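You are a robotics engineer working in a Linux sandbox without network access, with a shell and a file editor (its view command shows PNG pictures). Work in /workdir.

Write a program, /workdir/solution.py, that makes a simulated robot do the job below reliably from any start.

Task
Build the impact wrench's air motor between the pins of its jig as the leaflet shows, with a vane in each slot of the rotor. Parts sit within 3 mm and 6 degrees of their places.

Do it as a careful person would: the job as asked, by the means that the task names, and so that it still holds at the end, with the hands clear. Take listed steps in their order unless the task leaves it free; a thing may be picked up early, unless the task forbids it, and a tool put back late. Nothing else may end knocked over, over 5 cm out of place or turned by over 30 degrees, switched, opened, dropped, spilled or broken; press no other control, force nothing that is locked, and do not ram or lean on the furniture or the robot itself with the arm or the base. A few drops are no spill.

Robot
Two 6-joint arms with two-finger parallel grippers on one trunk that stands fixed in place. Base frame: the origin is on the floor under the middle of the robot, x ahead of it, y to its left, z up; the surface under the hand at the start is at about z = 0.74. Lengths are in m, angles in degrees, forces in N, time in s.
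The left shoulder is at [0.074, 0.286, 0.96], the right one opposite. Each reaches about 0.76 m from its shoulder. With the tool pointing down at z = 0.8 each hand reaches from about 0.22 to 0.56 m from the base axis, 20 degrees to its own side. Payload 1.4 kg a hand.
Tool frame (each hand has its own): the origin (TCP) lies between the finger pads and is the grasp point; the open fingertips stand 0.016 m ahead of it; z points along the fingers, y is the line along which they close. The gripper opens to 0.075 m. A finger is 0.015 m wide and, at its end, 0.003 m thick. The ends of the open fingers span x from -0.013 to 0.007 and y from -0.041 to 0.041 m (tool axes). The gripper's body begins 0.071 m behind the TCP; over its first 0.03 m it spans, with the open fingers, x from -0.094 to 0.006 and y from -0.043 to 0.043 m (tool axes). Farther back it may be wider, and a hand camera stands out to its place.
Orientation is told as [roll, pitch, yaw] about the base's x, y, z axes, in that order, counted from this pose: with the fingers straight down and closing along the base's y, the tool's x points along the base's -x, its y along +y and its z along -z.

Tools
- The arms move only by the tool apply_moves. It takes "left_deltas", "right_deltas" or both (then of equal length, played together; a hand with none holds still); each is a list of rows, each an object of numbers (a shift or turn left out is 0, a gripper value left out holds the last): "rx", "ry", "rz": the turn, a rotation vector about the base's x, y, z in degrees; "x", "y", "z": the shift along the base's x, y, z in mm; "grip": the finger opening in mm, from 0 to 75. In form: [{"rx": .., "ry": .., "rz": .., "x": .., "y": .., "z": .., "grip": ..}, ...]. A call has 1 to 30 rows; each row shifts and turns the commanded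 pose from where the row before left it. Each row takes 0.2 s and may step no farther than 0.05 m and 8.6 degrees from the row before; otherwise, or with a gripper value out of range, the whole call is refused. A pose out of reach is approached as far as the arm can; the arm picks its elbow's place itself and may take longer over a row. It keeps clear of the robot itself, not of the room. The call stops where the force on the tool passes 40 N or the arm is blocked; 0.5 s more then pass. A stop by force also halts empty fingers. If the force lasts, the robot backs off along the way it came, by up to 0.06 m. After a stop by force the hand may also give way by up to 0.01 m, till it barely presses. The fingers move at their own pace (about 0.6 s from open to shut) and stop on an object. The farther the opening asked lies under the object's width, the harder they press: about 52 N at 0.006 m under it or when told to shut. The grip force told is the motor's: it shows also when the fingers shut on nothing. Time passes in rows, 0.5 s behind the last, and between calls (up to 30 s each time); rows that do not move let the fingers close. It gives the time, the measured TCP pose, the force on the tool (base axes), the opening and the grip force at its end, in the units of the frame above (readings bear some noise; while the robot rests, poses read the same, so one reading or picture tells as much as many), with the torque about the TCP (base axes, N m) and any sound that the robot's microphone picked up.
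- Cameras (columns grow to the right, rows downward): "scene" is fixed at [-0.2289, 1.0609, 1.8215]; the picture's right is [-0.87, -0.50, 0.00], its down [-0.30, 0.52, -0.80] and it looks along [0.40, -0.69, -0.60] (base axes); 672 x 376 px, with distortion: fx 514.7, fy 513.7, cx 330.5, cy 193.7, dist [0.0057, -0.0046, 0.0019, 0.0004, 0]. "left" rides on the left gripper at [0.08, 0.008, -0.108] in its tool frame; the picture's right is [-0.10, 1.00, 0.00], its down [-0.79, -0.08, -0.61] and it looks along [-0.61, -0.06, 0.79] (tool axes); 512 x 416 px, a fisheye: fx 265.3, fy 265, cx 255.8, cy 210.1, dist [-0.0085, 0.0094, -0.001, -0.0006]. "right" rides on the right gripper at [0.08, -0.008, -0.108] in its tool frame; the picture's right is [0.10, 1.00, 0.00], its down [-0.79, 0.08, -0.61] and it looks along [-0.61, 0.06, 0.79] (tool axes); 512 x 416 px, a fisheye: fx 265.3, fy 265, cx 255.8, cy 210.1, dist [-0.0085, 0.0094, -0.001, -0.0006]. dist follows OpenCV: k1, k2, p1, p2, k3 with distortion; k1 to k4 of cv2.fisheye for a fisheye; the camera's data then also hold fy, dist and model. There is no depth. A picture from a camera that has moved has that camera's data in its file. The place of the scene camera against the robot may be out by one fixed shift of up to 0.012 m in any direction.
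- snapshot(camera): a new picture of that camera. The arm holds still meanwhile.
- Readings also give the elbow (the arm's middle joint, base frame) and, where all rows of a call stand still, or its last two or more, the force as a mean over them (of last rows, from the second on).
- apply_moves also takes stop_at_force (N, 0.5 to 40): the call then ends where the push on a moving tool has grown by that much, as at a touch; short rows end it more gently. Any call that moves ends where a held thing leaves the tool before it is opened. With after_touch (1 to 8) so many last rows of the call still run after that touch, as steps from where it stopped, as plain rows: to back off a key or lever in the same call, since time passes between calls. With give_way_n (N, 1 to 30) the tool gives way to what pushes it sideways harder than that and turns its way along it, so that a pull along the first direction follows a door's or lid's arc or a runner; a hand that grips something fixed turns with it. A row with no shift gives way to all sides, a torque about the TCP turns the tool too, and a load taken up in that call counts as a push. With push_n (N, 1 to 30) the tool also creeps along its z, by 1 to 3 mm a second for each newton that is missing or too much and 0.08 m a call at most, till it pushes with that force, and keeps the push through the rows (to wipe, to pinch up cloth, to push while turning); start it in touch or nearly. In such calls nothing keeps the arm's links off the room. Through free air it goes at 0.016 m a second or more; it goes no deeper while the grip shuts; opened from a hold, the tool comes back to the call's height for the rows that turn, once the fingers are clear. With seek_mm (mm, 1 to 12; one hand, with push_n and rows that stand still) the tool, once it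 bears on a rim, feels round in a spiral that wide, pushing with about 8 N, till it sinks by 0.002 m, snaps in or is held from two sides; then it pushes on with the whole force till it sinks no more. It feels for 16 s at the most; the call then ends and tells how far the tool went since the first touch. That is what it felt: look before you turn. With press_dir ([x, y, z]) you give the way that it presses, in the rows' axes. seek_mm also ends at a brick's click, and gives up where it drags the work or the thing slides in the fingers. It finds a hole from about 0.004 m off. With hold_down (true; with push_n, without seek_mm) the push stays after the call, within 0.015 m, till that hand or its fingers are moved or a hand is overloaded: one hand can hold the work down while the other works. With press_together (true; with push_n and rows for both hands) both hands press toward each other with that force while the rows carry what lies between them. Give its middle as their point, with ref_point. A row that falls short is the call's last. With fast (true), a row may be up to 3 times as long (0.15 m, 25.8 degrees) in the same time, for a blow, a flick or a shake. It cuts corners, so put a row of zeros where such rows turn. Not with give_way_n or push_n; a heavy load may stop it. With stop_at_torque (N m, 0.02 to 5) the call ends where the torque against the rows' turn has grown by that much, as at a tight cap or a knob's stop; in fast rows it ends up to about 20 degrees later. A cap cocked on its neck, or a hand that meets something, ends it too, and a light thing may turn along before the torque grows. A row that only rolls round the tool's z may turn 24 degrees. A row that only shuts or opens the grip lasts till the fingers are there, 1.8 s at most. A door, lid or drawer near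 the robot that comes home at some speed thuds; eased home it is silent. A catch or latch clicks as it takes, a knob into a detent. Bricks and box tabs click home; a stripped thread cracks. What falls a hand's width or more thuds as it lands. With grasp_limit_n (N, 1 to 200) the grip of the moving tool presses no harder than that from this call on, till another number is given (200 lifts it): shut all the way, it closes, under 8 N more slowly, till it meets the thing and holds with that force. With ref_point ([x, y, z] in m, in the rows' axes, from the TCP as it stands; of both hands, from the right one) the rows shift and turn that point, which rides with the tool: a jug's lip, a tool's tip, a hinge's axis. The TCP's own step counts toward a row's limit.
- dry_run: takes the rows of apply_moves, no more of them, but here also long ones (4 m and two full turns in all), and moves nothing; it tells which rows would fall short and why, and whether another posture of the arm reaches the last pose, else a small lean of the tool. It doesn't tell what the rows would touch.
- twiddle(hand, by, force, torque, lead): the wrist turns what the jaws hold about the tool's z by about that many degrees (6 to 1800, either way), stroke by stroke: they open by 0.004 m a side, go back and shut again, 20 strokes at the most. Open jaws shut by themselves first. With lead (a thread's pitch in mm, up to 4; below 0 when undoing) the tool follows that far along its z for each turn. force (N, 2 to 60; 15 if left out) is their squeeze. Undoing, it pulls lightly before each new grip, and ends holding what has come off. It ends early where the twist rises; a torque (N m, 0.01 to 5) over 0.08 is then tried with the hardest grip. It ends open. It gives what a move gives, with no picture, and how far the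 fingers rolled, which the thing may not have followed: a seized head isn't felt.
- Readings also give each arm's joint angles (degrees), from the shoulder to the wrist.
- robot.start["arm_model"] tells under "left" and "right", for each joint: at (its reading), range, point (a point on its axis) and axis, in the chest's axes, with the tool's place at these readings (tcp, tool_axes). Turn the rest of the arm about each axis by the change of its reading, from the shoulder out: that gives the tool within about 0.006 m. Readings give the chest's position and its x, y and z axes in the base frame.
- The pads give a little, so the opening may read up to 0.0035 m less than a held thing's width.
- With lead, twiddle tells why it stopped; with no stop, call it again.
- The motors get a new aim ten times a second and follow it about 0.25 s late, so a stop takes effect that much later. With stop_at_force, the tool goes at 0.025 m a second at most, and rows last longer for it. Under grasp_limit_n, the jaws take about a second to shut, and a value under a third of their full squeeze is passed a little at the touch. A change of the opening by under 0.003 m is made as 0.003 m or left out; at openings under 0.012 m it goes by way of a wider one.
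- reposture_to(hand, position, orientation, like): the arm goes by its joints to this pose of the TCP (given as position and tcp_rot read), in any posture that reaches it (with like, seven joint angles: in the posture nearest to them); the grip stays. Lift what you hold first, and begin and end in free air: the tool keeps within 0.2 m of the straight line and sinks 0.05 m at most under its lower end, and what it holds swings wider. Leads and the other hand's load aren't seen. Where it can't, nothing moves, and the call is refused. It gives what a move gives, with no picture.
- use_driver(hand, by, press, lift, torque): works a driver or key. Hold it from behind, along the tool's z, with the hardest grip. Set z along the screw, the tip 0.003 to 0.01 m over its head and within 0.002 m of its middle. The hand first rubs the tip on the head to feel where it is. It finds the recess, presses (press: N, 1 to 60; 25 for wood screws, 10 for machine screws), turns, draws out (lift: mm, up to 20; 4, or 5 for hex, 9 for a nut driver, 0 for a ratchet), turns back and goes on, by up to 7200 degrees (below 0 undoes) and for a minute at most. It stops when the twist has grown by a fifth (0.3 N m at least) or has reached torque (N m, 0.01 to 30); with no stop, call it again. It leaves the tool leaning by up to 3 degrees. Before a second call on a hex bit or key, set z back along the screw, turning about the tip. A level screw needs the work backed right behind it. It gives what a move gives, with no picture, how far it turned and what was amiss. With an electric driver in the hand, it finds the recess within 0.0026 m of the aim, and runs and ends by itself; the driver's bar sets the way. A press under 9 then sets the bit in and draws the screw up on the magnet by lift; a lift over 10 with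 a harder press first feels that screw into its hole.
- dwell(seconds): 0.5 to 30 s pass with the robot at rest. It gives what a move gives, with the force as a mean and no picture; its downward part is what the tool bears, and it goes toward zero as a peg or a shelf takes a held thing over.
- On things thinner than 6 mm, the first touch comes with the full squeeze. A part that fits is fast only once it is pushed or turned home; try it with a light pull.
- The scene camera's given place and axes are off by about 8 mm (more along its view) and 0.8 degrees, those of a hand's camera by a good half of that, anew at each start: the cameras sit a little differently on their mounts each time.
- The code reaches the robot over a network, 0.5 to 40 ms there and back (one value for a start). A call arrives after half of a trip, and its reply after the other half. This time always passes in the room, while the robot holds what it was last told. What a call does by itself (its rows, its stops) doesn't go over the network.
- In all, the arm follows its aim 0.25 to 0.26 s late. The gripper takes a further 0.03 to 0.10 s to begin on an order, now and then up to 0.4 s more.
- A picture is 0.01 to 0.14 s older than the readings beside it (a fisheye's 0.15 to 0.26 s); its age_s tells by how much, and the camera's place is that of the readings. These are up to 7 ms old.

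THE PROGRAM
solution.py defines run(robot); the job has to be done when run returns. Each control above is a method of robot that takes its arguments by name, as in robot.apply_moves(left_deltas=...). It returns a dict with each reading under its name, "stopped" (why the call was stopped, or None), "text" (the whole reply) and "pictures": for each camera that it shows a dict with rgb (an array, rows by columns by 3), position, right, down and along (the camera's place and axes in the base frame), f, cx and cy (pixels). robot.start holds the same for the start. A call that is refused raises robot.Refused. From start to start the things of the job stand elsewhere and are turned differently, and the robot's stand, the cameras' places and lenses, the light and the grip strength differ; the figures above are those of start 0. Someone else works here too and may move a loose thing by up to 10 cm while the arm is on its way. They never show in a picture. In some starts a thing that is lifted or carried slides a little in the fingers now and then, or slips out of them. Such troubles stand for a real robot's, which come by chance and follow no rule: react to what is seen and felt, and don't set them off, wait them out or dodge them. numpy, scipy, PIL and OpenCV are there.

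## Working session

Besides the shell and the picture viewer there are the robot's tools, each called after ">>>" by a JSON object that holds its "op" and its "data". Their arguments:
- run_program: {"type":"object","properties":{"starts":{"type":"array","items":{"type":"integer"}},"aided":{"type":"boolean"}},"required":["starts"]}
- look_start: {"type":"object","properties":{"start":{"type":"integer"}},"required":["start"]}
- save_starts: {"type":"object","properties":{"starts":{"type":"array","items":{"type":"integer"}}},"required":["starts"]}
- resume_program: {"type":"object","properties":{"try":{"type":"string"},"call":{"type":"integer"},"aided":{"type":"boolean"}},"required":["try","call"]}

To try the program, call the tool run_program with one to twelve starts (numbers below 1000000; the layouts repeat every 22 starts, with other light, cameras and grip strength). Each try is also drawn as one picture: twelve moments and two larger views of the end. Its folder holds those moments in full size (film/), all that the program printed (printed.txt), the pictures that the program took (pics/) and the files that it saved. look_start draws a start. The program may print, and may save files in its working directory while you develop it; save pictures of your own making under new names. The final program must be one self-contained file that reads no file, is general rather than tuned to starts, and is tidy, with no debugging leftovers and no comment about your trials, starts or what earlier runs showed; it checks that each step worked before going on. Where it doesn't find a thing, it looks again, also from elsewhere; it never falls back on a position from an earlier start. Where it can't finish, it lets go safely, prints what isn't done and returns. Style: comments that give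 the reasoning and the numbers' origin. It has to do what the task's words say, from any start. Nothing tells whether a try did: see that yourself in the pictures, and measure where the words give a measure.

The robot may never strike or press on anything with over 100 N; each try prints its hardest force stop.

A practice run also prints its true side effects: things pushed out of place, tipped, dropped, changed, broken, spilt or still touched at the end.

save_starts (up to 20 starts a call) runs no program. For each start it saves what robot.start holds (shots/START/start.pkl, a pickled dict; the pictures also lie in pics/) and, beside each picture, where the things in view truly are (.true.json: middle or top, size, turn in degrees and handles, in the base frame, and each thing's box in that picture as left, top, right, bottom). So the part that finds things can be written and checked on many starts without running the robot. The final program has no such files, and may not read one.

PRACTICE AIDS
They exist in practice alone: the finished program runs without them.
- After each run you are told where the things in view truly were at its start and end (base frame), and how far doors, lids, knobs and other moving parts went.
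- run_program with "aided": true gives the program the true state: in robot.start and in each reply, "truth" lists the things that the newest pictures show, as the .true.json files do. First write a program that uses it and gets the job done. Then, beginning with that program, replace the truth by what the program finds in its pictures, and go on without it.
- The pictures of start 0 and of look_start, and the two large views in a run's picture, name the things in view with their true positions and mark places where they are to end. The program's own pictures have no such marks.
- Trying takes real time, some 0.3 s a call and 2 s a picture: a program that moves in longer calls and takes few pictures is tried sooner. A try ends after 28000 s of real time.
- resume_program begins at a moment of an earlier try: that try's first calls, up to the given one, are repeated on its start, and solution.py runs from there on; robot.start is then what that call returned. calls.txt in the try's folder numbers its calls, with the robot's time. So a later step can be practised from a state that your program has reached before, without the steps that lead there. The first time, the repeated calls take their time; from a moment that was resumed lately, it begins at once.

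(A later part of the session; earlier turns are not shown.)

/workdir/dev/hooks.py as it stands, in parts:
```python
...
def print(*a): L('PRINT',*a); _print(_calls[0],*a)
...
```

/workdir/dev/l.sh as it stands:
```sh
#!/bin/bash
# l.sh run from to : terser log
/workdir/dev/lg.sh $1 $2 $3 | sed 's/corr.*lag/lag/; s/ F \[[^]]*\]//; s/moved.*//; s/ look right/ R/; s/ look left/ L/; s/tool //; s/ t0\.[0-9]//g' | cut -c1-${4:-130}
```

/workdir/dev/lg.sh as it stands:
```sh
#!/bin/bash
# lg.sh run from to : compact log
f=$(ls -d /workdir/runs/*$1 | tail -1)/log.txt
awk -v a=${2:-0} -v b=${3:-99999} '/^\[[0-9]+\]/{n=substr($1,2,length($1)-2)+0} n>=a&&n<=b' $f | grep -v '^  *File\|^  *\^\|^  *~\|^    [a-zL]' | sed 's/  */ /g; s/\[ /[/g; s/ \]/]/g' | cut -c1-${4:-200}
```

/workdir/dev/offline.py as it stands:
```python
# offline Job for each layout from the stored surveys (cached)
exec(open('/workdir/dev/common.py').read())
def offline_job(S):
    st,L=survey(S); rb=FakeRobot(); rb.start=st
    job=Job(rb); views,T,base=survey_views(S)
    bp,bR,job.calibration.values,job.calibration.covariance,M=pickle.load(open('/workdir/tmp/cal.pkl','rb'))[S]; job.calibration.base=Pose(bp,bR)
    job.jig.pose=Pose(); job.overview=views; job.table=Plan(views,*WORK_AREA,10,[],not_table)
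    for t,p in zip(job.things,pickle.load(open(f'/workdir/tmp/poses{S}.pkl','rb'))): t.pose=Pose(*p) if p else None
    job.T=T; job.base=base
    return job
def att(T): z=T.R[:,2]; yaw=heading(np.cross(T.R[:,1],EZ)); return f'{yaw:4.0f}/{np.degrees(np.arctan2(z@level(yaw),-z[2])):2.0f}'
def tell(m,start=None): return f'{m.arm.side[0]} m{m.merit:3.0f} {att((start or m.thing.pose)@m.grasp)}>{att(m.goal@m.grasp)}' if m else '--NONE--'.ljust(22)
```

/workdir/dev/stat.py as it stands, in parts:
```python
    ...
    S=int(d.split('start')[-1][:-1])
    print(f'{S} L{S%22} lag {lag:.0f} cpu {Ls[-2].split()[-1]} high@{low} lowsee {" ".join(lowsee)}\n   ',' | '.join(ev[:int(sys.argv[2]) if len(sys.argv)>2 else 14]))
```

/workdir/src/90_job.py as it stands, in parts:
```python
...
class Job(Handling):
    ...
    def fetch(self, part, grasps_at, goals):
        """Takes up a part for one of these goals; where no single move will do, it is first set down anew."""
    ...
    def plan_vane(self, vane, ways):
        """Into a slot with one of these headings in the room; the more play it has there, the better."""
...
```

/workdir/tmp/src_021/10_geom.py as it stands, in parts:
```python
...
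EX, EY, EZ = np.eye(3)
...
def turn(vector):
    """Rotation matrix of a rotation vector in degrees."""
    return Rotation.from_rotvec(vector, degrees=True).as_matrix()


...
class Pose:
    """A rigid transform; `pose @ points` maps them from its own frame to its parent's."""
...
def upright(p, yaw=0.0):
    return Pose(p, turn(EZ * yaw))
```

>>> {"op": "run_program", "data": {"starts": [205,212,204,208,211,198,200,202,203,206,209,210], "aided": true}}

```text
start 205: the program ran to its end; ended at 1021 s after 678 calls; force stops 0; side effects: none; picture: runs/026_start205/film.png
truly, at the start (base frame, m): black end plate middle [0.434, 0.062, 0.746], turned 62.0 degrees; motor cylinder middle [0.385, -0.106, 0.76], turned 159.0 degrees; slotted rotor middle [0.642, -0.142, 0.767], turned -37.0 degrees; bronze end plate middle [0.592, 0.179, 0.746], turned 27.0 degrees; fibre vane middle [0.453, -0.105, 0.764], turned -90.0 degrees; fibre vane middle [0.498, -0.105, 0.764], turned -90.0 degrees; fibre vane middle [0.453, -0.14, 0.764], turned -90.0 degrees; fibre vane middle [0.498, -0.14, 0.764], turned -90.0 degrees; fibre vane middle [0.453, -0.175, 0.764], turned -90.0 degrees; fibre vane middle [0.498, -0.175, 0.764], turned -90.0 degrees; chisel grease pot middle [0.396, -0.337, 0.76], turned -90.0 degrees; care kit tray middle [0.231, -0.432, 0.752], turned -90.0 degrees; spare motor brush middle [0.471, -0.377, 0.754], turned -90.0 degrees; vane rack middle [0.516, -0.14, 0.749], turned -90.0 degrees; red pot lid middle [0.398, -0.428, 0.745], turned 90.0 degrees; spare motor brush middle [0.471, -0.437, 0.754], turned -90.0 degrees
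truly, at the end (base frame, m): black end plate middle [0.551, 0.005, 0.762], turned 91.0 degrees; motor cylinder middle [0.551, 0.005, 0.788], turned -89.0 degrees; slotted rotor middle [0.551, 0.005, 0.793], turned -32.0 degrees; bronze end plate middle [0.551, 0.005, 0.814], turned -90.0 degrees; care kit tray middle [0.231, -0.432, 0.752], turned -90.0 degrees; chisel grease pot middle [0.396, -0.337, 0.76], turned -90.0 degrees; small oil bottle middle [0.396, -0.507, 0.783], turned -90.0 degrees; red pot lid middle [0.398, -0.428, 0.745], turned 90.0 degrees; spare motor brush middle [0.471, -0.377, 0.754], turned -90.0 degrees; spare motor brush middle [0.471, -0.437, 0.754], turned -90.0 degrees; black planet carrier middle [0.596, 0.412, 0.773], turned -90.0 degrees; motor pinion middle [0.596, 0.348, 0.772], turned -90.0 degrees; shaft rack middle [0.596, 0.42, 0.753], turned -90.0 degrees; vane rack middle [0.516, -0.14, 0.749], turned -90.0 degrees
42 the black end plate is not where it was; looking again
265 the rotor is not where it was; looking again
678 the air motor is built

start 212: the program ran to its end; ended at 1320 s after 858 calls; force stops 5, the hardest at 40 N; side effects: none; picture: runs/026_start212/film.png
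truly, at the start (base frame, m): black end plate middle [0.432, 0.063, 0.746], turned -136.0 degrees; motor cylinder middle [0.44, 0.189, 0.76], turned 153.0 degrees; slotted rotor middle [0.622, -0.148, 0.758], turned 87.0 degrees; bronze end plate middle [0.595, 0.113, 0.746], turned -62.0 degrees; fibre vane middle [0.418, -0.088, 0.764], turned -92.0 degrees; fibre vane middle [0.463, -0.09, 0.764], turned -92.0 degrees; fibre vane middle [0.417, -0.123, 0.764], turned -92.0 degrees; fibre vane middle [0.462, -0.125, 0.764], turned -92.0 degrees; fibre vane middle [0.415, -0.158, 0.764], turned -92.0 degrees; fibre vane middle [0.46, -0.16, 0.764], turned -92.0 degrees; vane rack middle [0.48, -0.125, 0.749], turned -92.0 degrees; chisel grease pot middle [0.396, -0.337, 0.76], turned -90.0 degrees; care kit tray middle [0.231, -0.432, 0.752], turned -90.0 degrees; spare motor brush middle [0.471, -0.377, 0.754], turned -90.0 degrees; red pot lid middle [0.398, -0.427, 0.745], turned 90.0 degrees; spare motor brush middle [0.471, -0.437, 0.754], turned -90.0 degrees
truly, at the end (base frame, m): black end plate middle [0.551, 0.005, 0.762], turned -91.0 degrees; motor cylinder middle [0.551, 0.005, 0.788], turned -91.0 degrees; slotted rotor middle [0.551, 0.006, 0.793], turned -30.0 degrees; bronze end plate middle [0.595, 0.113, 0.746], turned -62.0 degrees; fibre vane middle [0.418, -0.088, 0.764], turned -92.0 degrees; fibre vane middle [0.463, -0.09, 0.764], turned -92.0 degrees; care kit tray middle [0.231, -0.432, 0.752], turned -90.0 degrees; small oil bottle middle [0.396, -0.507, 0.783], turned -90.0 degrees; chisel grease pot middle [0.396, -0.337, 0.76], turned -90.0 degrees; red pot lid middle [0.398, -0.427, 0.745], turned 90.0 degrees; steel planet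 gear middle [0.416, 0.406, 0.746], turned -90.0 degrees; steel planet gear middle [0.416, 0.354, 0.746], turned -90.0 degrees; steel planet gear middle [0.416, 0.458, 0.746], turned -90.0 degrees; spare motor brush middle [0.471, -0.437, 0.754], turned -90.0 degrees; spare motor brush middle [0.471, -0.377, 0.754], turned -90.0 degrees; steel planet gear middle [0.416, 0.51, 0.746], turned -90.0 degrees
182 the jig is not to be seen; looking again
193 the left arm was stopped (stopped in row 8 (left hand): the force on the tool passed its limit at 40 N (the readings are from after the stop); the commanded pose is now the measured one); looking again
196 the left arm was stopped (stopped in row 2 (left hand): the force on the tool passed its limit at 40 N (the readings are from after the stop); the commanded pose is now the measured one); looking again
199 the left arm was stopped (stopped in row 3 (left hand): the force on the tool passed its limit at 40 N (the readings are from after the stop); the commanded pose is now the measured one); looking again
202 the left arm was stopped (stopped in row 3 (left hand): the force on the tool passed its limit at 40 N (the readings are from after the stop); the commanded pose is now the measured one); looking again
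577 no hand can turn the rotor; looking again
614 no hand can turn the rotor; looking again
656 no hand can turn the rotor; looking again
695 no hand can turn the rotor; looking again
734 no hand can turn the rotor; looking again
776 no hand can turn the rotor; looking again
816 no hand can turn the rotor; looking again
855 no hand can turn the rotor; looking again
858 not done: vane, vane, bronze end plate

start 204: the program ran to its end; ended at 833 s after 629 calls; force stops 0; side effects: none; picture: runs/026_start204/film.png
truly, at the start (base frame, m): black end plate middle [0.419, 0.079, 0.746], turned 63.0 degrees; motor cylinder middle [0.593, 0.223, 0.76], turned 70.0 degrees; slotted rotor middle [0.546, -0.083, 0.783], turned -87.0 degrees; bronze end plate middle [0.497, 0.2, 0.746], turned 15.0 degrees; fibre vane middle [0.433, -0.054, 0.764], turned -87.0 degrees; fibre vane middle [0.478, -0.052, 0.764], turned -87.0 degrees; fibre vane middle [0.435, -0.089, 0.764], turned -87.0 degrees; fibre vane middle [0.48, -0.086, 0.764], turned -87.0 degrees; fibre vane middle [0.437, -0.124, 0.764], turned -87.0 degrees; fibre vane middle [0.482, -0.121, 0.764], turned -87.0 degrees; steel planet gear middle [0.416, 0.456, 0.746], turned -90.0 degrees; steel planet gear middle [0.416, 0.404, 0.746], turned -90.0 degrees; steel planet gear middle [0.416, 0.508, 0.746], turned -90.0 degrees; chisel grease pot middle [0.396, -0.287, 0.76], turned -90.0 degrees; steel planet gear middle [0.416, 0.56, 0.746], turned -90.0 degrees; small ball bearing middle [0.471, 0.455, 0.744], turned -90.0 degrees
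truly, at the end (base frame, m): black end plate middle [0.551, 0.055, 0.762], turned 90.0 degrees; motor cylinder middle [0.551, 0.055, 0.788], turned -91.0 degrees; slotted rotor middle [0.551, 0.055, 0.793], turned 30.0 degrees; bronze end plate middle [0.551, 0.055, 0.814], turned -90.0 degrees; care kit tray middle [0.231, -0.382, 0.752], turned -90.0 degrees; small oil bottle middle [0.396, -0.457, 0.783], turned -90.0 degrees; red pot lid middle [0.398, -0.378, 0.745], turned 90.0 degrees; steel planet gear middle [0.416, 0.404, 0.746], turned -90.0 degrees; chisel grease pot middle [0.396, -0.287, 0.76], turned -90.0 degrees; steel planet gear middle [0.416, 0.456, 0.746], turned -90.0 degrees; steel planet gear middle [0.416, 0.508, 0.746], turned -90.0 degrees; spare motor brush middle [0.471, -0.387, 0.754], turned -90.0 degrees; spare motor brush middle [0.471, -0.327, 0.754], turned -90.0 degrees; small ball bearing middle [0.471, 0.455, 0.744], turned -90.0 degrees; steel planet gear middle [0.416, 0.56, 0.746], turned -90.0 degrees; bronze planet gear middle [0.471, 0.503, 0.745], turned -90.0 degrees
31 the black end plate is not where it was; looking again
629 the air motor is built

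start 208: the program did not end by itself; ended at 381 s after 267 calls; force stops 0; side effects: none; picture: runs/026_start208/film.png
truly, at the start (base frame, m): black end plate middle [0.452, 0.106, 0.746], turned -25.0 degrees; motor cylinder middle [0.428, 0.211, 0.76], turned 117.0 degrees; slotted rotor middle [0.524, -0.21, 0.783], turned -100.0 degrees; bronze end plate middle [0.542, 0.159, 0.746], turned -121.0 degrees; fibre vane middle [0.42, -0.157, 0.764], turned -100.0 degrees; fibre vane middle [0.465, -0.164, 0.764], turned -100.0 degrees; fibre vane middle [0.414, -0.191, 0.764], turned -100.0 degrees; fibre vane middle [0.459, -0.199, 0.764], turned -100.0 degrees; fibre vane middle [0.409, -0.226, 0.764], turned -100.0 degrees; fibre vane middle [0.453, -0.233, 0.764], turned -100.0 degrees; chisel grease pot middle [0.346, -0.387, 0.76], turned -90.0 degrees; vane rack middle [0.477, -0.202, 0.749], turned -100.0 degrees; spare motor brush middle [0.421, -0.427, 0.754], turned -90.0 degrees; red pot lid middle [0.348, -0.478, 0.745], turned 90.0 degrees; steel planet gear middle [0.366, 0.304, 0.746], turned -90.0 degrees; care kit tray middle [0.181, -0.482, 0.752], turned -90.0 degrees
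truly, at the end (base frame, m): black end plate middle [0.501, -0.045, 0.762], turned -90.0 degrees; motor cylinder middle [0.501, -0.045, 0.788], turned -91.0 degrees; slotted rotor middle [0.501, -0.045, 0.793], turned -150.0 degrees; bronze end plate middle [0.542, 0.159, 0.746], turned -121.0 degrees; fibre vane middle [0.42, -0.157, 0.764], turned -100.0 degrees; fibre vane middle [0.464, -0.164, 0.764], turned -100.0 degrees; fibre vane middle [0.414, -0.191, 0.764], turned -100.0 degrees; fibre vane middle [0.459, -0.199, 0.764], turned -100.0 degrees; fibre vane middle [0.512, -0.051, 0.788], turned 150.0 degrees; fibre vane middle [0.453, -0.233, 0.764], turned -100.0 degrees; air motor leaflet middle [0.698, -0.03, 0.873], turned -90.0 degrees; vane rack middle [0.476, -0.202, 0.749], turned -100.0 degrees; steel planet gear middle [0.366, 0.356, 0.746], turned -90.0 degrees; steel planet gear middle [0.366, 0.408, 0.746], turned -90.0 degrees; steel planet gear middle [0.366, 0.304, 0.746], turned -90.0 degrees; steel planet gear middle [0.366, 0.46, 0.746], turned -90.0 degrees
181 the rotor is not where it was; looking again

start 211: the program ran to its end; ended at 878 s after 641 calls; force stops 0; side effects: none; picture: runs/026_start211/film.png
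truly, at the start (base frame, m): black end plate middle [0.51, 0.163, 0.746], turned 101.0 degrees; motor cylinder middle [0.52, 0.072, 0.76], turned -102.0 degrees; slotted rotor middle [0.62, -0.204, 0.783], turned -83.0 degrees; bronze end plate middle [0.651, 0.165, 0.746], turned -69.0 degrees; fibre vane middle [0.506, -0.182, 0.764], turned -83.0 degrees; fibre vane middle [0.551, -0.176, 0.764], turned -83.0 degrees; fibre vane middle [0.51, -0.216, 0.764], turned -83.0 degrees; fibre vane middle [0.555, -0.211, 0.764], turned -83.0 degrees; fibre vane middle [0.514, -0.251, 0.764], turned -83.0 degrees; fibre vane middle [0.559, -0.246, 0.764], turned -83.0 degrees; steel planet gear middle [0.466, 0.408, 0.746], turned -90.0 degrees; steel planet gear middle [0.466, 0.46, 0.746], turned -90.0 degrees; chisel grease pot middle [0.446, -0.387, 0.76], turned -90.0 degrees; steel planet gear middle [0.466, 0.356, 0.746], turned -90.0 degrees; care kit tray middle [0.281, -0.482, 0.752], turned -90.0 degrees; steel planet gear middle [0.466, 0.304, 0.746], turned -90.0 degrees
truly, at the end (base frame, m): black end plate middle [0.601, -0.045, 0.762], turned 90.0 degrees; motor cylinder middle [0.601, -0.045, 0.788], turned -90.0 degrees; slotted rotor middle [0.601, -0.045, 0.793], turned -151.0 degrees; bronze end plate middle [0.601, -0.045, 0.814], turned -90.0 degrees; care kit tray middle [0.281, -0.482, 0.752], turned -90.0 degrees; chisel grease pot middle [0.446, -0.387, 0.76], turned -90.0 degrees; red pot lid middle [0.448, -0.478, 0.745], turned 90.0 degrees; small oil bottle middle [0.446, -0.557, 0.783], turned -90.0 degrees; steel planet gear middle [0.466, 0.304, 0.746], turned -90.0 degrees; spare motor brush middle [0.521, -0.427, 0.754],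 turned -90.0 degrees; spare motor brush middle [0.521, -0.487, 0.754], turned -90.0 degrees; small ball bearing middle [0.521, 0.355, 0.744], turned -90.0 degrees; knurled nut middle [0.576, 0.39, 0.749], turned 90.0 degrees; vane rack middle [0.569, -0.21, 0.749], turned -84.0 degrees; black planet carrier middle [0.646, 0.362, 0.773], turned -90.0 degrees
641 the air motor is built

start 198: the program ran to its end; ended at 927 s after 639 calls; force stops 0; side effects: none; picture: runs/026_start198/film.png
truly, at the start (base frame, m): black end plate middle [0.399, 0.132, 0.746], turned -38.0 degrees; motor cylinder middle [0.384, -0.029, 0.76], turned -17.0 degrees; slotted rotor middle [0.511, -0.147, 0.783], turned -91.0 degrees; bronze end plate middle [0.528, 0.141, 0.746], turned -145.0 degrees; fibre vane middle [0.401, -0.111, 0.764], turned -91.0 degrees; fibre vane middle [0.446, -0.111, 0.764], turned -91.0 degrees; fibre vane middle [0.4, -0.146, 0.764], turned -91.0 degrees; fibre vane middle [0.445, -0.146, 0.764], turned -91.0 degrees; fibre vane middle [0.4, -0.181, 0.764], turned -91.0 degrees; fibre vane middle [0.445, -0.181, 0.764], turned -91.0 degrees; chisel grease pot middle [0.346, -0.337, 0.76], turned -90.0 degrees; spare motor brush middle [0.421, -0.377, 0.754], turned -90.0 degrees; vane rack middle [0.463, -0.147, 0.749], turned -91.0 degrees; red pot lid middle [0.348, -0.428, 0.745], turned 90.0 degrees; care kit tray middle [0.181, -0.432, 0.752], turned -90.0 degrees; spare motor brush middle [0.421, -0.437, 0.754], turned -90.0 degrees
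truly, at the end (base frame, m): black end plate middle [0.501, 0.005, 0.762], turned -90.0 degrees; motor cylinder middle [0.501, 0.005, 0.788], turned -90.0 degrees; slotted rotor middle [0.501, 0.005, 0.793], turned -91.0 degrees; bronze end plate middle [0.501, 0.005, 0.814], turned -91.0 degrees; chisel grease pot middle [0.346, -0.337, 0.76], turned -90.0 degrees; care kit tray middle [0.181, -0.432, 0.752], turned -90.0 degrees; red pot lid middle [0.348, -0.428, 0.745], turned 90.0 degrees; steel planet gear middle [0.366, 0.406, 0.746], turned -90.0 degrees; small oil bottle middle [0.346, -0.507, 0.783], turned -90.0 degrees; steel planet gear middle [0.366, 0.458, 0.746], turned -90.0 degrees; steel planet gear middle [0.366, 0.354, 0.746], turned -90.0 degrees; steel planet gear middle [0.366, 0.51, 0.746], turned -90.0 degrees; spare motor brush middle [0.421, -0.377, 0.754], turned -90.0 degrees; small ball bearing middle [0.421, 0.405, 0.744], turned -90.0 degrees; spare motor brush middle [0.421, -0.437, 0.754], turned -90.0 degrees; bronze planet gear middle [0.421, 0.453, 0.745], turned -90.0 degrees
549 the bronze end plate has slipped from the fingers; looking again
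639 the air motor is built

start 200: the program ran to its end; ended at 791 s after 597 calls; force stops 0; side effects: none; picture: runs/026_start200/film.png
truly, at the start (base frame, m): black end plate middle [0.356, 0.16, 0.746], turned 86.0 degrees; motor cylinder middle [0.492, 0.245, 0.76], turned -131.0 degrees; slotted rotor middle [0.475, -0.11, 0.783], turned -90.0 degrees; bronze end plate middle [0.36, 0.012, 0.746], turned -54.0 degrees; fibre vane middle [0.365, -0.074, 0.764], turned -90.0 degrees; fibre vane middle [0.41, -0.075, 0.764], turned -90.0 degrees; fibre vane middle [0.364, -0.109, 0.764], turned -90.0 degrees; fibre vane middle [0.409, -0.11, 0.764], turned -90.0 degrees; fibre vane middle [0.364, -0.144, 0.764], turned -90.0 degrees; fibre vane middle [0.409, -0.145, 0.764], turned -90.0 degrees; vane rack middle [0.427, -0.11, 0.749], turned -90.0 degrees; chisel grease pot middle [0.346, -0.287, 0.76], turned -90.0 degrees; spare motor brush middle [0.421, -0.327, 0.754], turned -90.0 degrees; care kit tray middle [0.181, -0.382, 0.752], turned -90.0 degrees; red pot lid middle [0.348, -0.377, 0.745], turned 90.0 degrees; spare motor brush middle [0.421, -0.387, 0.754], turned -90.0 degrees
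truly, at the end (base frame, m): black end plate middle [0.501, 0.055, 0.762], turned 90.0 degrees; motor cylinder middle [0.501, 0.055, 0.788], turned -90.0 degrees; slotted rotor middle [0.501, 0.055, 0.793], turned 150.0 degrees; bronze end plate middle [0.501, 0.055, 0.814], turned -90.0 degrees; small oil bottle middle [0.346, -0.457, 0.783], turned -90.0 degrees; red pot lid middle [0.348, -0.377, 0.745], turned 90.0 degrees; steel planet gear middle [0.366, 0.404, 0.746], turned -90.0 degrees; care kit tray middle [0.181, -0.382, 0.752], turned -90.0 degrees; chisel grease pot middle [0.346, -0.287, 0.76], turned -90.0 degrees; spare motor brush middle [0.421, -0.387, 0.754], turned -90.0 degrees; spare motor brush middle [0.421, -0.327, 0.754], turned -90.0 degrees; knurled nut middle [0.476, 0.49, 0.749], turned 90.0 degrees; motor pinion middle [0.546, 0.398, 0.772], turned -90.0 degrees; black planet carrier middle [0.546, 0.462, 0.773], turned -90.0 degrees; shaft rack middle [0.546, 0.47, 0.753], turned -90.0 degrees; output carrier middle [0.546, 0.538, 0.774], turned -90.0 degrees
30 the black end plate is not where it was; looking again
597 the air motor is built

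start 202: the program ran to its end; ended at 814 s after 581 calls; force stops 0; side effects: none; picture: runs/026_start202/film.png
truly, at the start (base frame, m): black end plate middle [0.374, 0.203, 0.746], turned 17.0 degrees; motor cylinder middle [0.401, 0.053, 0.76], turned 63.0 degrees; slotted rotor middle [0.532, -0.167, 0.783], turned -103.0 degrees; bronze end plate middle [0.518, 0.14, 0.746], turned 116.0 degrees; fibre vane middle [0.432, -0.107, 0.764], turned -103.0 degrees; fibre vane middle [0.476, -0.117, 0.764], turned -103.0 degrees; fibre vane middle [0.424, -0.141, 0.764], turned -103.0 degrees; fibre vane middle [0.468, -0.151, 0.764], turned -103.0 degrees; fibre vane middle [0.416, -0.175, 0.764], turned -103.0 degrees; fibre vane middle [0.46, -0.185, 0.764], turned -103.0 degrees; small oil bottle middle [0.346, -0.507, 0.783], turned -90.0 degrees; care kit tray middle [0.181, -0.432, 0.752], turned -90.0 degrees; red pot lid middle [0.348, -0.427, 0.745], turned 90.0 degrees; chisel grease pot middle [0.346, -0.337, 0.76], turned -90.0 degrees; spare motor brush middle [0.421, -0.437, 0.754], turned -90.0 degrees; spare motor brush middle [0.421, -0.377, 0.754], turned -90.0 degrees
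truly, at the end (base frame, m): black end plate middle [0.501, 0.005, 0.762], turned -90.0 degrees; motor cylinder middle [0.501, 0.005, 0.788], turned -90.0 degrees; slotted rotor middle [0.501, 0.005, 0.793], turned 149.0 degrees; bronze end plate middle [0.501, 0.005, 0.814], turned 89.0 degrees; chisel grease pot middle [0.346, -0.337, 0.76], turned -90.0 degrees; small oil bottle middle [0.346, -0.507, 0.783], turned -90.0 degrees; red pot lid middle [0.348, -0.427, 0.745], turned 90.0 degrees; steel planet gear middle [0.366, 0.406, 0.746], turned -90.0 degrees; care kit tray middle [0.181, -0.432, 0.752], turned -90.0 degrees; steel planet gear middle [0.366, 0.354, 0.746], turned -90.0 degrees; steel planet gear middle [0.366, 0.458, 0.746], turned -90.0 degrees; spare motor brush middle [0.421, -0.377, 0.754], turned -90.0 degrees; spare motor brush middle [0.421, -0.437, 0.754], turned -90.0 degrees; steel planet gear middle [0.366, 0.51, 0.746], turned -90.0 degrees; small ball bearing middle [0.421, 0.405, 0.744], turned -90.0 degrees; bronze planet gear middle [0.421, 0.453, 0.745], turned -90.0 degrees
398 the vane is not where it was; looking again
581 the air motor is built

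start 203: the program ran to its end; ended at 759 s after 536 calls; force stops 0; side effects: none; picture: runs/026_start203/film.png
truly, at the start (base frame, m): black end plate middle [0.393, 0.077, 0.746], turned 154.0 degrees; motor cylinder middle [0.301, 0.023, 0.76], turned 131.0 degrees; slotted rotor middle [0.44, -0.135, 0.783], turned -105.0 degrees; bronze end plate middle [0.366, 0.207, 0.746], turned 127.0 degrees; fibre vane middle [0.341, -0.074, 0.764], turned -105.0 degrees; fibre vane middle [0.385, -0.085, 0.764], turned -105.0 degrees; fibre vane middle [0.332, -0.107, 0.764], turned -105.0 degrees; fibre vane middle [0.376, -0.119, 0.764], turned -105.0 degrees; fibre vane middle [0.324, -0.141, 0.764], turned -105.0 degrees; fibre vane middle [0.367, -0.153, 0.764], turned -105.0 degrees; vane rack middle [0.393, -0.123, 0.749], turned -105.0 degrees; chisel grease pot middle [0.296, -0.337, 0.76], turned -90.0 degrees; spare motor brush middle [0.371, -0.378, 0.754], turned -90.0 degrees; red pot lid middle [0.298, -0.428, 0.745], turned 90.0 degrees; spare motor brush middle [0.371, -0.438, 0.754], turned -90.0 degrees; care kit tray middle [0.131, -0.432, 0.752], turned -90.0 degrees
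truly, at the end (base frame, m): black end plate middle [0.451, 0.005, 0.762], turned 90.0 degrees; motor cylinder middle [0.451, 0.005, 0.788], turned -90.0 degrees; slotted rotor middle [0.451, 0.005, 0.793], turned 30.0 degrees; bronze end plate middle [0.451, 0.005, 0.814], turned 89.0 degrees; chisel grease pot middle [0.296, -0.337, 0.76], turned -90.0 degrees; steel planet gear middle [0.316, 0.406, 0.746], turned -90.0 degrees; steel planet gear middle [0.316, 0.458, 0.746], turned -90.0 degrees; steel planet gear middle [0.316, 0.354, 0.746], turned -90.0 degrees; red pot lid middle [0.298, -0.428, 0.745], turned 90.0 degrees; small oil bottle middle [0.296, -0.507, 0.783], turned -90.0 degrees; small ball bearing middle [0.371, 0.405, 0.744], turned -90.0 degrees; bronze planet gear middle [0.371, 0.453, 0.745], turned -90.0 degrees; steel planet gear middle [0.316, 0.51, 0.746], turned -90.0 degrees; care kit tray middle [0.131, -0.432, 0.752], turned -90.0 degrees; spare motor brush middle [0.371, -0.378, 0.754], turned -90.0 degrees; bronze planet gear middle [0.371, 0.505, 0.745], turned -90.0 degrees
536 the air motor is built

start 206: the program ran to its end; ended at 633 s after 475 calls; force stops 0; side effects: none; picture: runs/026_start206/film.png
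truly, at the start (base frame, m): black end plate middle [0.489, 0.314, 0.746], turned 33.0 degrees; motor cylinder middle [0.365, 0.066, 0.76], turned 154.0 degrees; slotted rotor middle [0.457, -0.091, 0.783], turned -90.0 degrees; bronze end plate middle [0.485, 0.202, 0.746], turned -103.0 degrees; fibre vane middle [0.345, -0.057, 0.764], turned -90.0 degrees; fibre vane middle [0.39, -0.056, 0.764], turned -90.0 degrees; fibre vane middle [0.346, -0.092, 0.764], turned -90.0 degrees; fibre vane middle [0.391, -0.091, 0.764], turned -90.0 degrees; fibre vane middle [0.346, -0.127, 0.764], turned -90.0 degrees; fibre vane middle [0.391, -0.126, 0.764], turned -90.0 degrees; small oil bottle middle [0.346, -0.457, 0.783], turned -90.0 degrees; red pot lid middle [0.348, -0.378, 0.745], turned 90.0 degrees; care kit tray middle [0.181, -0.382, 0.752], turned -90.0 degrees; spare motor brush middle [0.421, -0.387, 0.754], turned -90.0 degrees; chisel grease pot middle [0.346, -0.287, 0.76], turned -90.0 degrees; spare motor brush middle [0.421, -0.327, 0.754], turned -90.0 degrees
truly, at the end (base frame, m): black end plate middle [0.501, 0.055, 0.762], turned -90.0 degrees; motor cylinder middle [0.501, 0.055, 0.788], turned -91.0 degrees; slotted rotor middle [0.501, 0.055, 0.793], turned -151.0 degrees; bronze end plate middle [0.501, 0.055, 0.814], turned 90.0 degrees; care kit tray middle [0.181, -0.382, 0.752], turned -90.0 degrees; steel planet gear middle [0.366, 0.404, 0.746], turned -90.0 degrees; steel planet gear middle [0.366, 0.456, 0.746], turned -90.0 degrees; small oil bottle middle [0.346, -0.457, 0.783], turned -90.0 degrees; steel planet gear middle [0.366, 0.508, 0.746], turned -90.0 degrees; red pot lid middle [0.348, -0.378, 0.745], turned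 90.0 degrees; chisel grease pot middle [0.346, -0.287, 0.76], turned -90.0 degrees; small ball bearing middle [0.421, 0.455, 0.744], turned -90.0 degrees; steel planet gear middle [0.366, 0.56, 0.746], turned -90.0 degrees; bronze planet gear middle [0.421, 0.503, 0.745], turned -90.0 degrees; spare motor brush middle [0.421, -0.387, 0.754], turned -90.0 degrees; spare motor brush middle [0.421, -0.327, 0.754], turned -90.0 degrees
475 the air motor is built

start 209: the program ran to its end; ended at 762 s after 540 calls; force stops 0; side effects: none; picture: runs/026_start209/film.png
truly, at the start (base frame, m): black end plate middle [0.454, 0.152, 0.746], turned 142.0 degrees; motor cylinder middle [0.369, 0.045, 0.76], turned -17.0 degrees; slotted rotor middle [0.519, -0.123, 0.783], turned -90.0 degrees; bronze end plate middle [0.54, 0.167, 0.746], turned -84.0 degrees; fibre vane middle [0.408, -0.089, 0.764], turned -90.0 degrees; fibre vane middle [0.453, -0.089, 0.764], turned -90.0 degrees; fibre vane middle [0.408, -0.124, 0.764], turned -90.0 degrees; fibre vane middle [0.453, -0.124, 0.764], turned -90.0 degrees; fibre vane middle [0.408, -0.159, 0.764], turned -90.0 degrees; fibre vane middle [0.453, -0.159, 0.764], turned -90.0 degrees; chisel grease pot middle [0.346, -0.337, 0.76], turned -90.0 degrees; vane rack middle [0.471, -0.123, 0.749], turned -90.0 degrees; spare motor brush middle [0.421, -0.377, 0.754], turned -90.0 degrees; red pot lid middle [0.348, -0.428, 0.745], turned 90.0 degrees; spare motor brush middle [0.421, -0.437, 0.754], turned -90.0 degrees; care kit tray middle [0.181, -0.432, 0.752], turned -90.0 degrees
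truly, at the end (base frame, m): black end plate middle [0.501, 0.005, 0.762], turned 90.0 degrees; motor cylinder middle [0.501, 0.005, 0.788], turned -90.0 degrees; slotted rotor middle [0.501, 0.005, 0.793], turned -90.0 degrees; bronze end plate middle [0.501, 0.005, 0.814], turned -90.0 degrees; care kit tray middle [0.181, -0.432, 0.752], turned -90.0 degrees; chisel grease pot middle [0.346, -0.337, 0.76], turned -90.0 degrees; red pot lid middle [0.348, -0.428, 0.745], turned 90.0 degrees; small oil bottle middle [0.346, -0.507, 0.783], turned -90.0 degrees; spare motor brush middle [0.421, -0.377, 0.754], turned -90.0 degrees; spare motor brush middle [0.421, -0.437, 0.754], turned -90.0 degrees; motor pinion middle [0.546, 0.348, 0.772], turned -90.0 degrees; shaft rack middle [0.546, 0.42, 0.753], turned -90.0 degrees; vane rack middle [0.471, -0.124, 0.749], turned -90.0 degrees
540 the air motor is built

start 210: the program ran to its end; ended at 773 s after 540 calls; force stops 0; side effects: none; picture: runs/026_start210/film.png
truly, at the start (base frame, m): black end plate middle [0.405, 0.151, 0.746], turned 41.0 degrees; motor cylinder middle [0.413, 0.292, 0.76], turned -39.0 degrees; slotted rotor middle [0.475, -0.12, 0.783], turned -95.0 degrees; bronze end plate middle [0.518, 0.222, 0.746], turned -81.0 degrees; fibre vane middle [0.367, -0.075, 0.764], turned -95.0 degrees; fibre vane middle [0.412, -0.079, 0.764], turned -95.0 degrees; fibre vane middle [0.364, -0.11, 0.764], turned -95.0 degrees; fibre vane middle [0.409, -0.114, 0.764], turned -95.0 degrees; fibre vane middle [0.361, -0.145, 0.764], turned -95.0 degrees; fibre vane middle [0.406, -0.149, 0.764], turned -95.0 degrees; chisel grease pot middle [0.346, -0.337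, 0.76], turned -90.0 degrees; vane rack middle [0.427, -0.116, 0.749], turned -95.0 degrees; spare motor brush middle [0.421, -0.377, 0.754], turned -90.0 degrees; red pot lid middle [0.348, -0.428, 0.745], turned 90.0 degrees; care kit tray middle [0.181, -0.432, 0.752], turned -90.0 degrees; spare motor brush middle [0.421, -0.437, 0.754], turned -90.0 degrees
truly, at the end (base frame, m): black end plate middle [0.501, 0.005, 0.762], turned 90.0 degrees; motor cylinder middle [0.501, 0.005, 0.788], turned -90.0 degrees; slotted rotor middle [0.501, 0.005, 0.793], turned 30.0 degrees; bronze end plate middle [0.501, 0.005, 0.814], turned -91.0 degrees; care kit tray middle [0.181, -0.432, 0.752], turned -90.0 degrees; chisel grease pot middle [0.346, -0.337, 0.76], turned -90.0 degrees; steel planet gear middle [0.366, 0.406, 0.746], turned -90.0 degrees; steel planet gear middle [0.366, 0.354, 0.746], turned -90.0 degrees; steel planet gear middle [0.366, 0.458, 0.746], turned -90.0 degrees; red pot lid middle [0.348, -0.428, 0.745], turned 90.0 degrees; small oil bottle middle [0.346, -0.507, 0.783], turned -90.0 degrees; small ball bearing middle [0.421, 0.405, 0.744], turned -90.0 degrees; bronze planet gear middle [0.421, 0.453, 0.745], turned -90.0 degrees; spare motor brush middle [0.421, -0.377, 0.754], turned -90.0 degrees; spare motor brush middle [0.421, -0.437, 0.754], turned -90.0 degrees; knurled nut middle [0.476, 0.44, 0.749], turned 90.0 degrees
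540 the air motor is built
```

```bash
cd /workdir
tail -3 runs/026_start208/log.txt | cut -c1-150; ls runs/026_start208; tail -3 runs/026_start208/calls.txt; cat runs/026_start208/printed.txt | tail; sed -i 's/cpu {Ls\[-2\].split()\[-1\]}/cpu {Ls[-2].split()[-1][:4]}/' dev/stat.py; python dev/stat.py 026 12 | cut -c1-420
```

```text
[267]   see_seated rotor True 0.67/172 [-0.1 -0.  28.1] y-30.4 t0.1 moved [ 0.  -0.3 -0.1  0.1 -0.  -0.6]
[267]   slot -30 True
[267] STEP ['vane'] 6 
calls.txt
ck0.pkl
ck118.pkl
ck165.pkl
ck181.pkl
ck220.pkl
ck26.pkl
ck267.pkl
ck61.pkl
film
film.png
log.txt
pics
printed.txt
solution.py
265 379.7 s apply_moves
266 380.7 s dwell
267 380.7 s snapshot
181 the rotor is not where it was; looking again
198 L0 lag 5 cpu 124 high@[] lowsee 600:0.44
    549:STOP/SOUND apply_moves stopped in row 10 (left hand): the held thing left the tool; the commanded pose is now  | 549:the bronze end plate has slipped from the fingers | 639:the air motor is built
200 L2 lag 5 cpu 120 high@[] lowsee 
    30:the black end plate is not where it was | 597:the air motor is built
202 L4 lag 4 cpu 108 high@[574] lowsee 189:0.48
    398:the vane is not where it was | 581:the air motor is built
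203 L5 lag 3 cpu 136 high@[] lowsee 
    176:vane gripscore 0.39/58 | 536:the air motor is built
204 L6 lag 5 cpu 108 high@[93] lowsee 
    31:the black end plate is not where it was | 370:vane gripscore 0.37/62 | 629:the air motor is built
205 L7 lag 5 cpu 139 high@[] lowsee 
    42:the black end plate is not where it was | 265:the rotor is not where it was | 678:the air motor is built
206 L8 lag 4 cpu 106 high@[87] lowsee 
    475:the air motor is built
208 L10 lag 4 cpu 6 high@[] lowsee 
    181:the rotor is not where it was
209 L11 lag 4 cpu 103 high@[] lowsee 
    540:the air motor is built
210 L12 lag 4 cpu 115 high@[] lowsee 204:0.49 207:0.49 507:0.45
    195:vane gripscore 0.22/63 | 372:vane gripscore 0.21/62 | 540:the air motor is built
211 L13 lag 7 cpu 88 high@[113, 116, 119, 123] lowsee 235:0.47 241:0.47 612:0.43
    123:(in) he cylinder doesn't go down to its seat | 126:cylinder slid [3 0 2 0 1 0] | 641:the air motor is built
212 L14 lag 6 cpu 195 high@[101, 300] lowsee 
    61:black slid [1 0 2 -2 -2 -3] | 164:(in) the jig is not to be seen | 173:(in) the jig is not to be seen | 182:(in) the jig is not to be seen | 182:the jig is not to be seen | 193:STOP/SOUND apply_moves stopped in row 8 (left hand): the force on the tool passed its limit at 40 N (the readi | 193:the left arm was stopped (stopped in row 8 (left hand): the force on the tool passed its limit at 40 N (the re | 194:ST
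```

```bash
cd /workdir && dev/l.sh 026_start212 170 215 170 | cut -c1-150 | head -50
```

```text
[170] grip 0.84/151 [0.1 0. -0.1 -0. 0.2 0.]
[170] L A [-3.5 1. 126.3] lag [-1.2 -0.2 -0.2] open 9.4 held [0.7 -0.1 68.8] y20.2
[170] miss [-2.2 0.7 -2.2 0.1 0.7 0.2]
[173] grip 0.80/186 [-0. 0. -0. 0. -0.2 0.1]
[173] L - [-1.5 0.9 128.9] lag [-0.8 -0.2 0.2] open 9.4 held [3.7 -0. 71.5] y19.9
[173] << TROUBLE align the jig is not to be seen
[173] << TROUBLE enter the jig is not to be seen
[176] grip 0.80/186 [-0.1 0. 0.1 -0.1 -0.1 -0.1]
[176] L - [-2.2 2. 138.4] lag [-0.5 1.2 1.] open 9.4 held [2.9 1.3 81.] y20.4
[176] >> enter [3. 0. 68.] y20.0
[176] >> align [3. 0. 71.] y20.0
[179] grip 0.80/186 [0.1 0.1 -0.1 -0.1 0.1 -0.]
[179] L A [-0.3 0. 127.1] lag [0.4 0.6 -0.2] open 9.4 held [4.3 -0.9 69.7] y20.1
[179] miss [0.9 -1.3 -1.3 -0.1 0.1 0.1]
[182] grip 0.79/186 [0. -0. 0. 0.1 0.1 0.1]
[182] L - [-2. 0.9 128.6] lag [0.1 0.6 -0.1] open 9.4 held [2.7 -0.3 71.1] y19.7
[182] << TROUBLE align the jig is not to be seen
[182] << TROUBLE enter the jig is not to be seen
[182] PRINT the jig is not to be seen; looking again
[182] STEP ['rotor'] 8 doubt
[184] >> set_down [-66. 86. 18.7] y107.0 t91.0
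[188] grip 0.75/159 [-0.6 0.1 1.1 -0.7 0.3 -0.7]
[188] L A [-49.1 140.4 33.9] lag [-0.3 0. -1.6] open 9.4 held [-66.7 85.3 28.7] y107.6 t91.2
[189] >> let_go
[192] TEXT left hand out of reach, approached as far as the arm can: row 17 (row 17: the arm can't take that pose from this posture; short by 0.01 m a
[193] STOP/SOUND apply_moves stopped in row 8 (left hand): the force on the passed its limit at 40 N (the readings are from after the stop); the comma
[193] PRINT the left arm was stopped (stopped in row 8 (left hand): the force on the passed its limit at 40 N (the readings are from after the stop); 
[193] STEP ['rotor'] 8 doubt
[194] STOP/SOUND dwell stopped (left hand): the force on the passed its limit at 40 N (the readings are from after the stop); the commanded pose is no
[196] TEXT left hand out of reach, approached as far as the arm can: row 1 (row 1: joint 3 at its end (1 is at the shoulder); short by 0.01 m and 0.0 
[196] STOP/SOUND apply_moves stopped in row 2 (left hand): the force on the passed its limit at 40 N (the readings are from after the stop); the comma
[196] PRINT the left arm was stopped (stopped in row 2 (left hand): the force on the passed its limit at 40 N (the readings are from after the stop); 
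[196] STEP ['rotor'] 8 doubt
[199] STOP/SOUND apply_moves stopped in row 3 (left hand): the force on the passed its limit at 40 N (the readings are from after the stop); the comma
[199] PRINT the left arm was stopped (stopped in row 3 (left hand): the force on the passed its limit at 40 N (the readings are from after the stop); 
[199] STEP ['rotor'] 8 doubt
[202] STOP/SOUND apply_moves stopped in row 3 (left hand): the force on the passed its limit at 40 N (the readings are from after the stop); the comma
[202] PRINT the left arm was stopped (stopped in row 3 (left hand): the force on the passed its limit at 40 N (the readings are from after the stop); 
[202] STEP ['rotor'] 8 doubt
[208] L A [0.9 -1.2 118.4] lag [0.3 -0.5 -0.6] open 19.2 
[208] see_seated rotor False 0.22/193 [2.1 -2.6 28.6] y109.0 
[212] R A [0.7 -2.1 115.9] lag [-0. 0.2 -3.] open 45.5 
[212] see_seated rotor False 0.17/147 [-1.8 2.4 28.2] y112.5 
```

```bash
cd /workdir && free -m; cat /sys/fs/cgroup/memory.max /sys/fs/cgroup/memory.peak /sys/fs/cgroup/memory.events 2>/dev/null; dmesg 2>/dev/null | tail -3; cat > tmp/m1.py <<'E'
exec(open('/workdir/dev/offline.py').read())
import tracemalloc,resource,time
j=offline_job(54); print(resource.getrusage(0).ru_maxrss/1e3)
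for part in j.stack[:3]: part.pose=upright(part.seat,-90); part.holder=j.jig
t=time.time(); j.plan_vane(j.vanes[0],range(0,360,10)); print(resource.getrusage(0).ru_maxrss/1e3,time.time()-t)
j.rotor.holder=None; j.rotor.pose=Pose((-100,-20,18),turn(EY*90)); j.take=lambda *a:1/0
t=time.time()
try: j.fetch(j.rotor,shaft_grasps,[upright(j.rotor.seat,y) for y in range(0,360,10)])
except ZeroDivisionError: pass
print(resource.getrusage(0).ru_maxrss/1e3,time.time()-t)
E
python tmp/m1.py; grep -n "^\[19[0-4]\]" runs/026_start212/log.txt | cut -c1-330; sed -n '188,197p' runs/026_start212/calls.txt
```

```text
               total        used        free      shared  buff/cache   available
Mem:            3984         381        2788          13        1052        3603
Swap:              0           0           0
210.856
527.264 5.778765678405762
615.112 13.602946996688843
152:[192] TEXT left hand out of reach, approached as far as the arm can: row 17 (row 17: the arm can't take that pose from this posture; short by 0.01 m and 5.0 degrees)
153:[193] STOP/SOUND apply_moves stopped in row 8 (left hand): the force on the tool passed its limit at 40 N (the readings are from after the stop); the commanded pose is now the measured one []
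154:[193] PRINT the left arm was stopped (stopped in row 8 (left hand): the force on the tool passed its limit at 40 N (the readings are from after the stop); the commanded pose is now the measured one); looking again
155:[193] STEP ['rotor'] 8 doubt
156:[194] STOP/SOUND dwell stopped (left hand): the force on the tool passed its limit at 40 N (the readings are from after the stop); the commanded pose is now the measured one []
188 297.2 s snapshot
189 299.0 s apply_moves
190 299.9 s apply_moves
191 301.5 s apply_moves
192 305.6 s apply_moves
193 307.8 s apply_moves
194 308.4 s dwell
195 308.4 s snapshot
196 309.3 s apply_moves
197 310.4 s dwell
```

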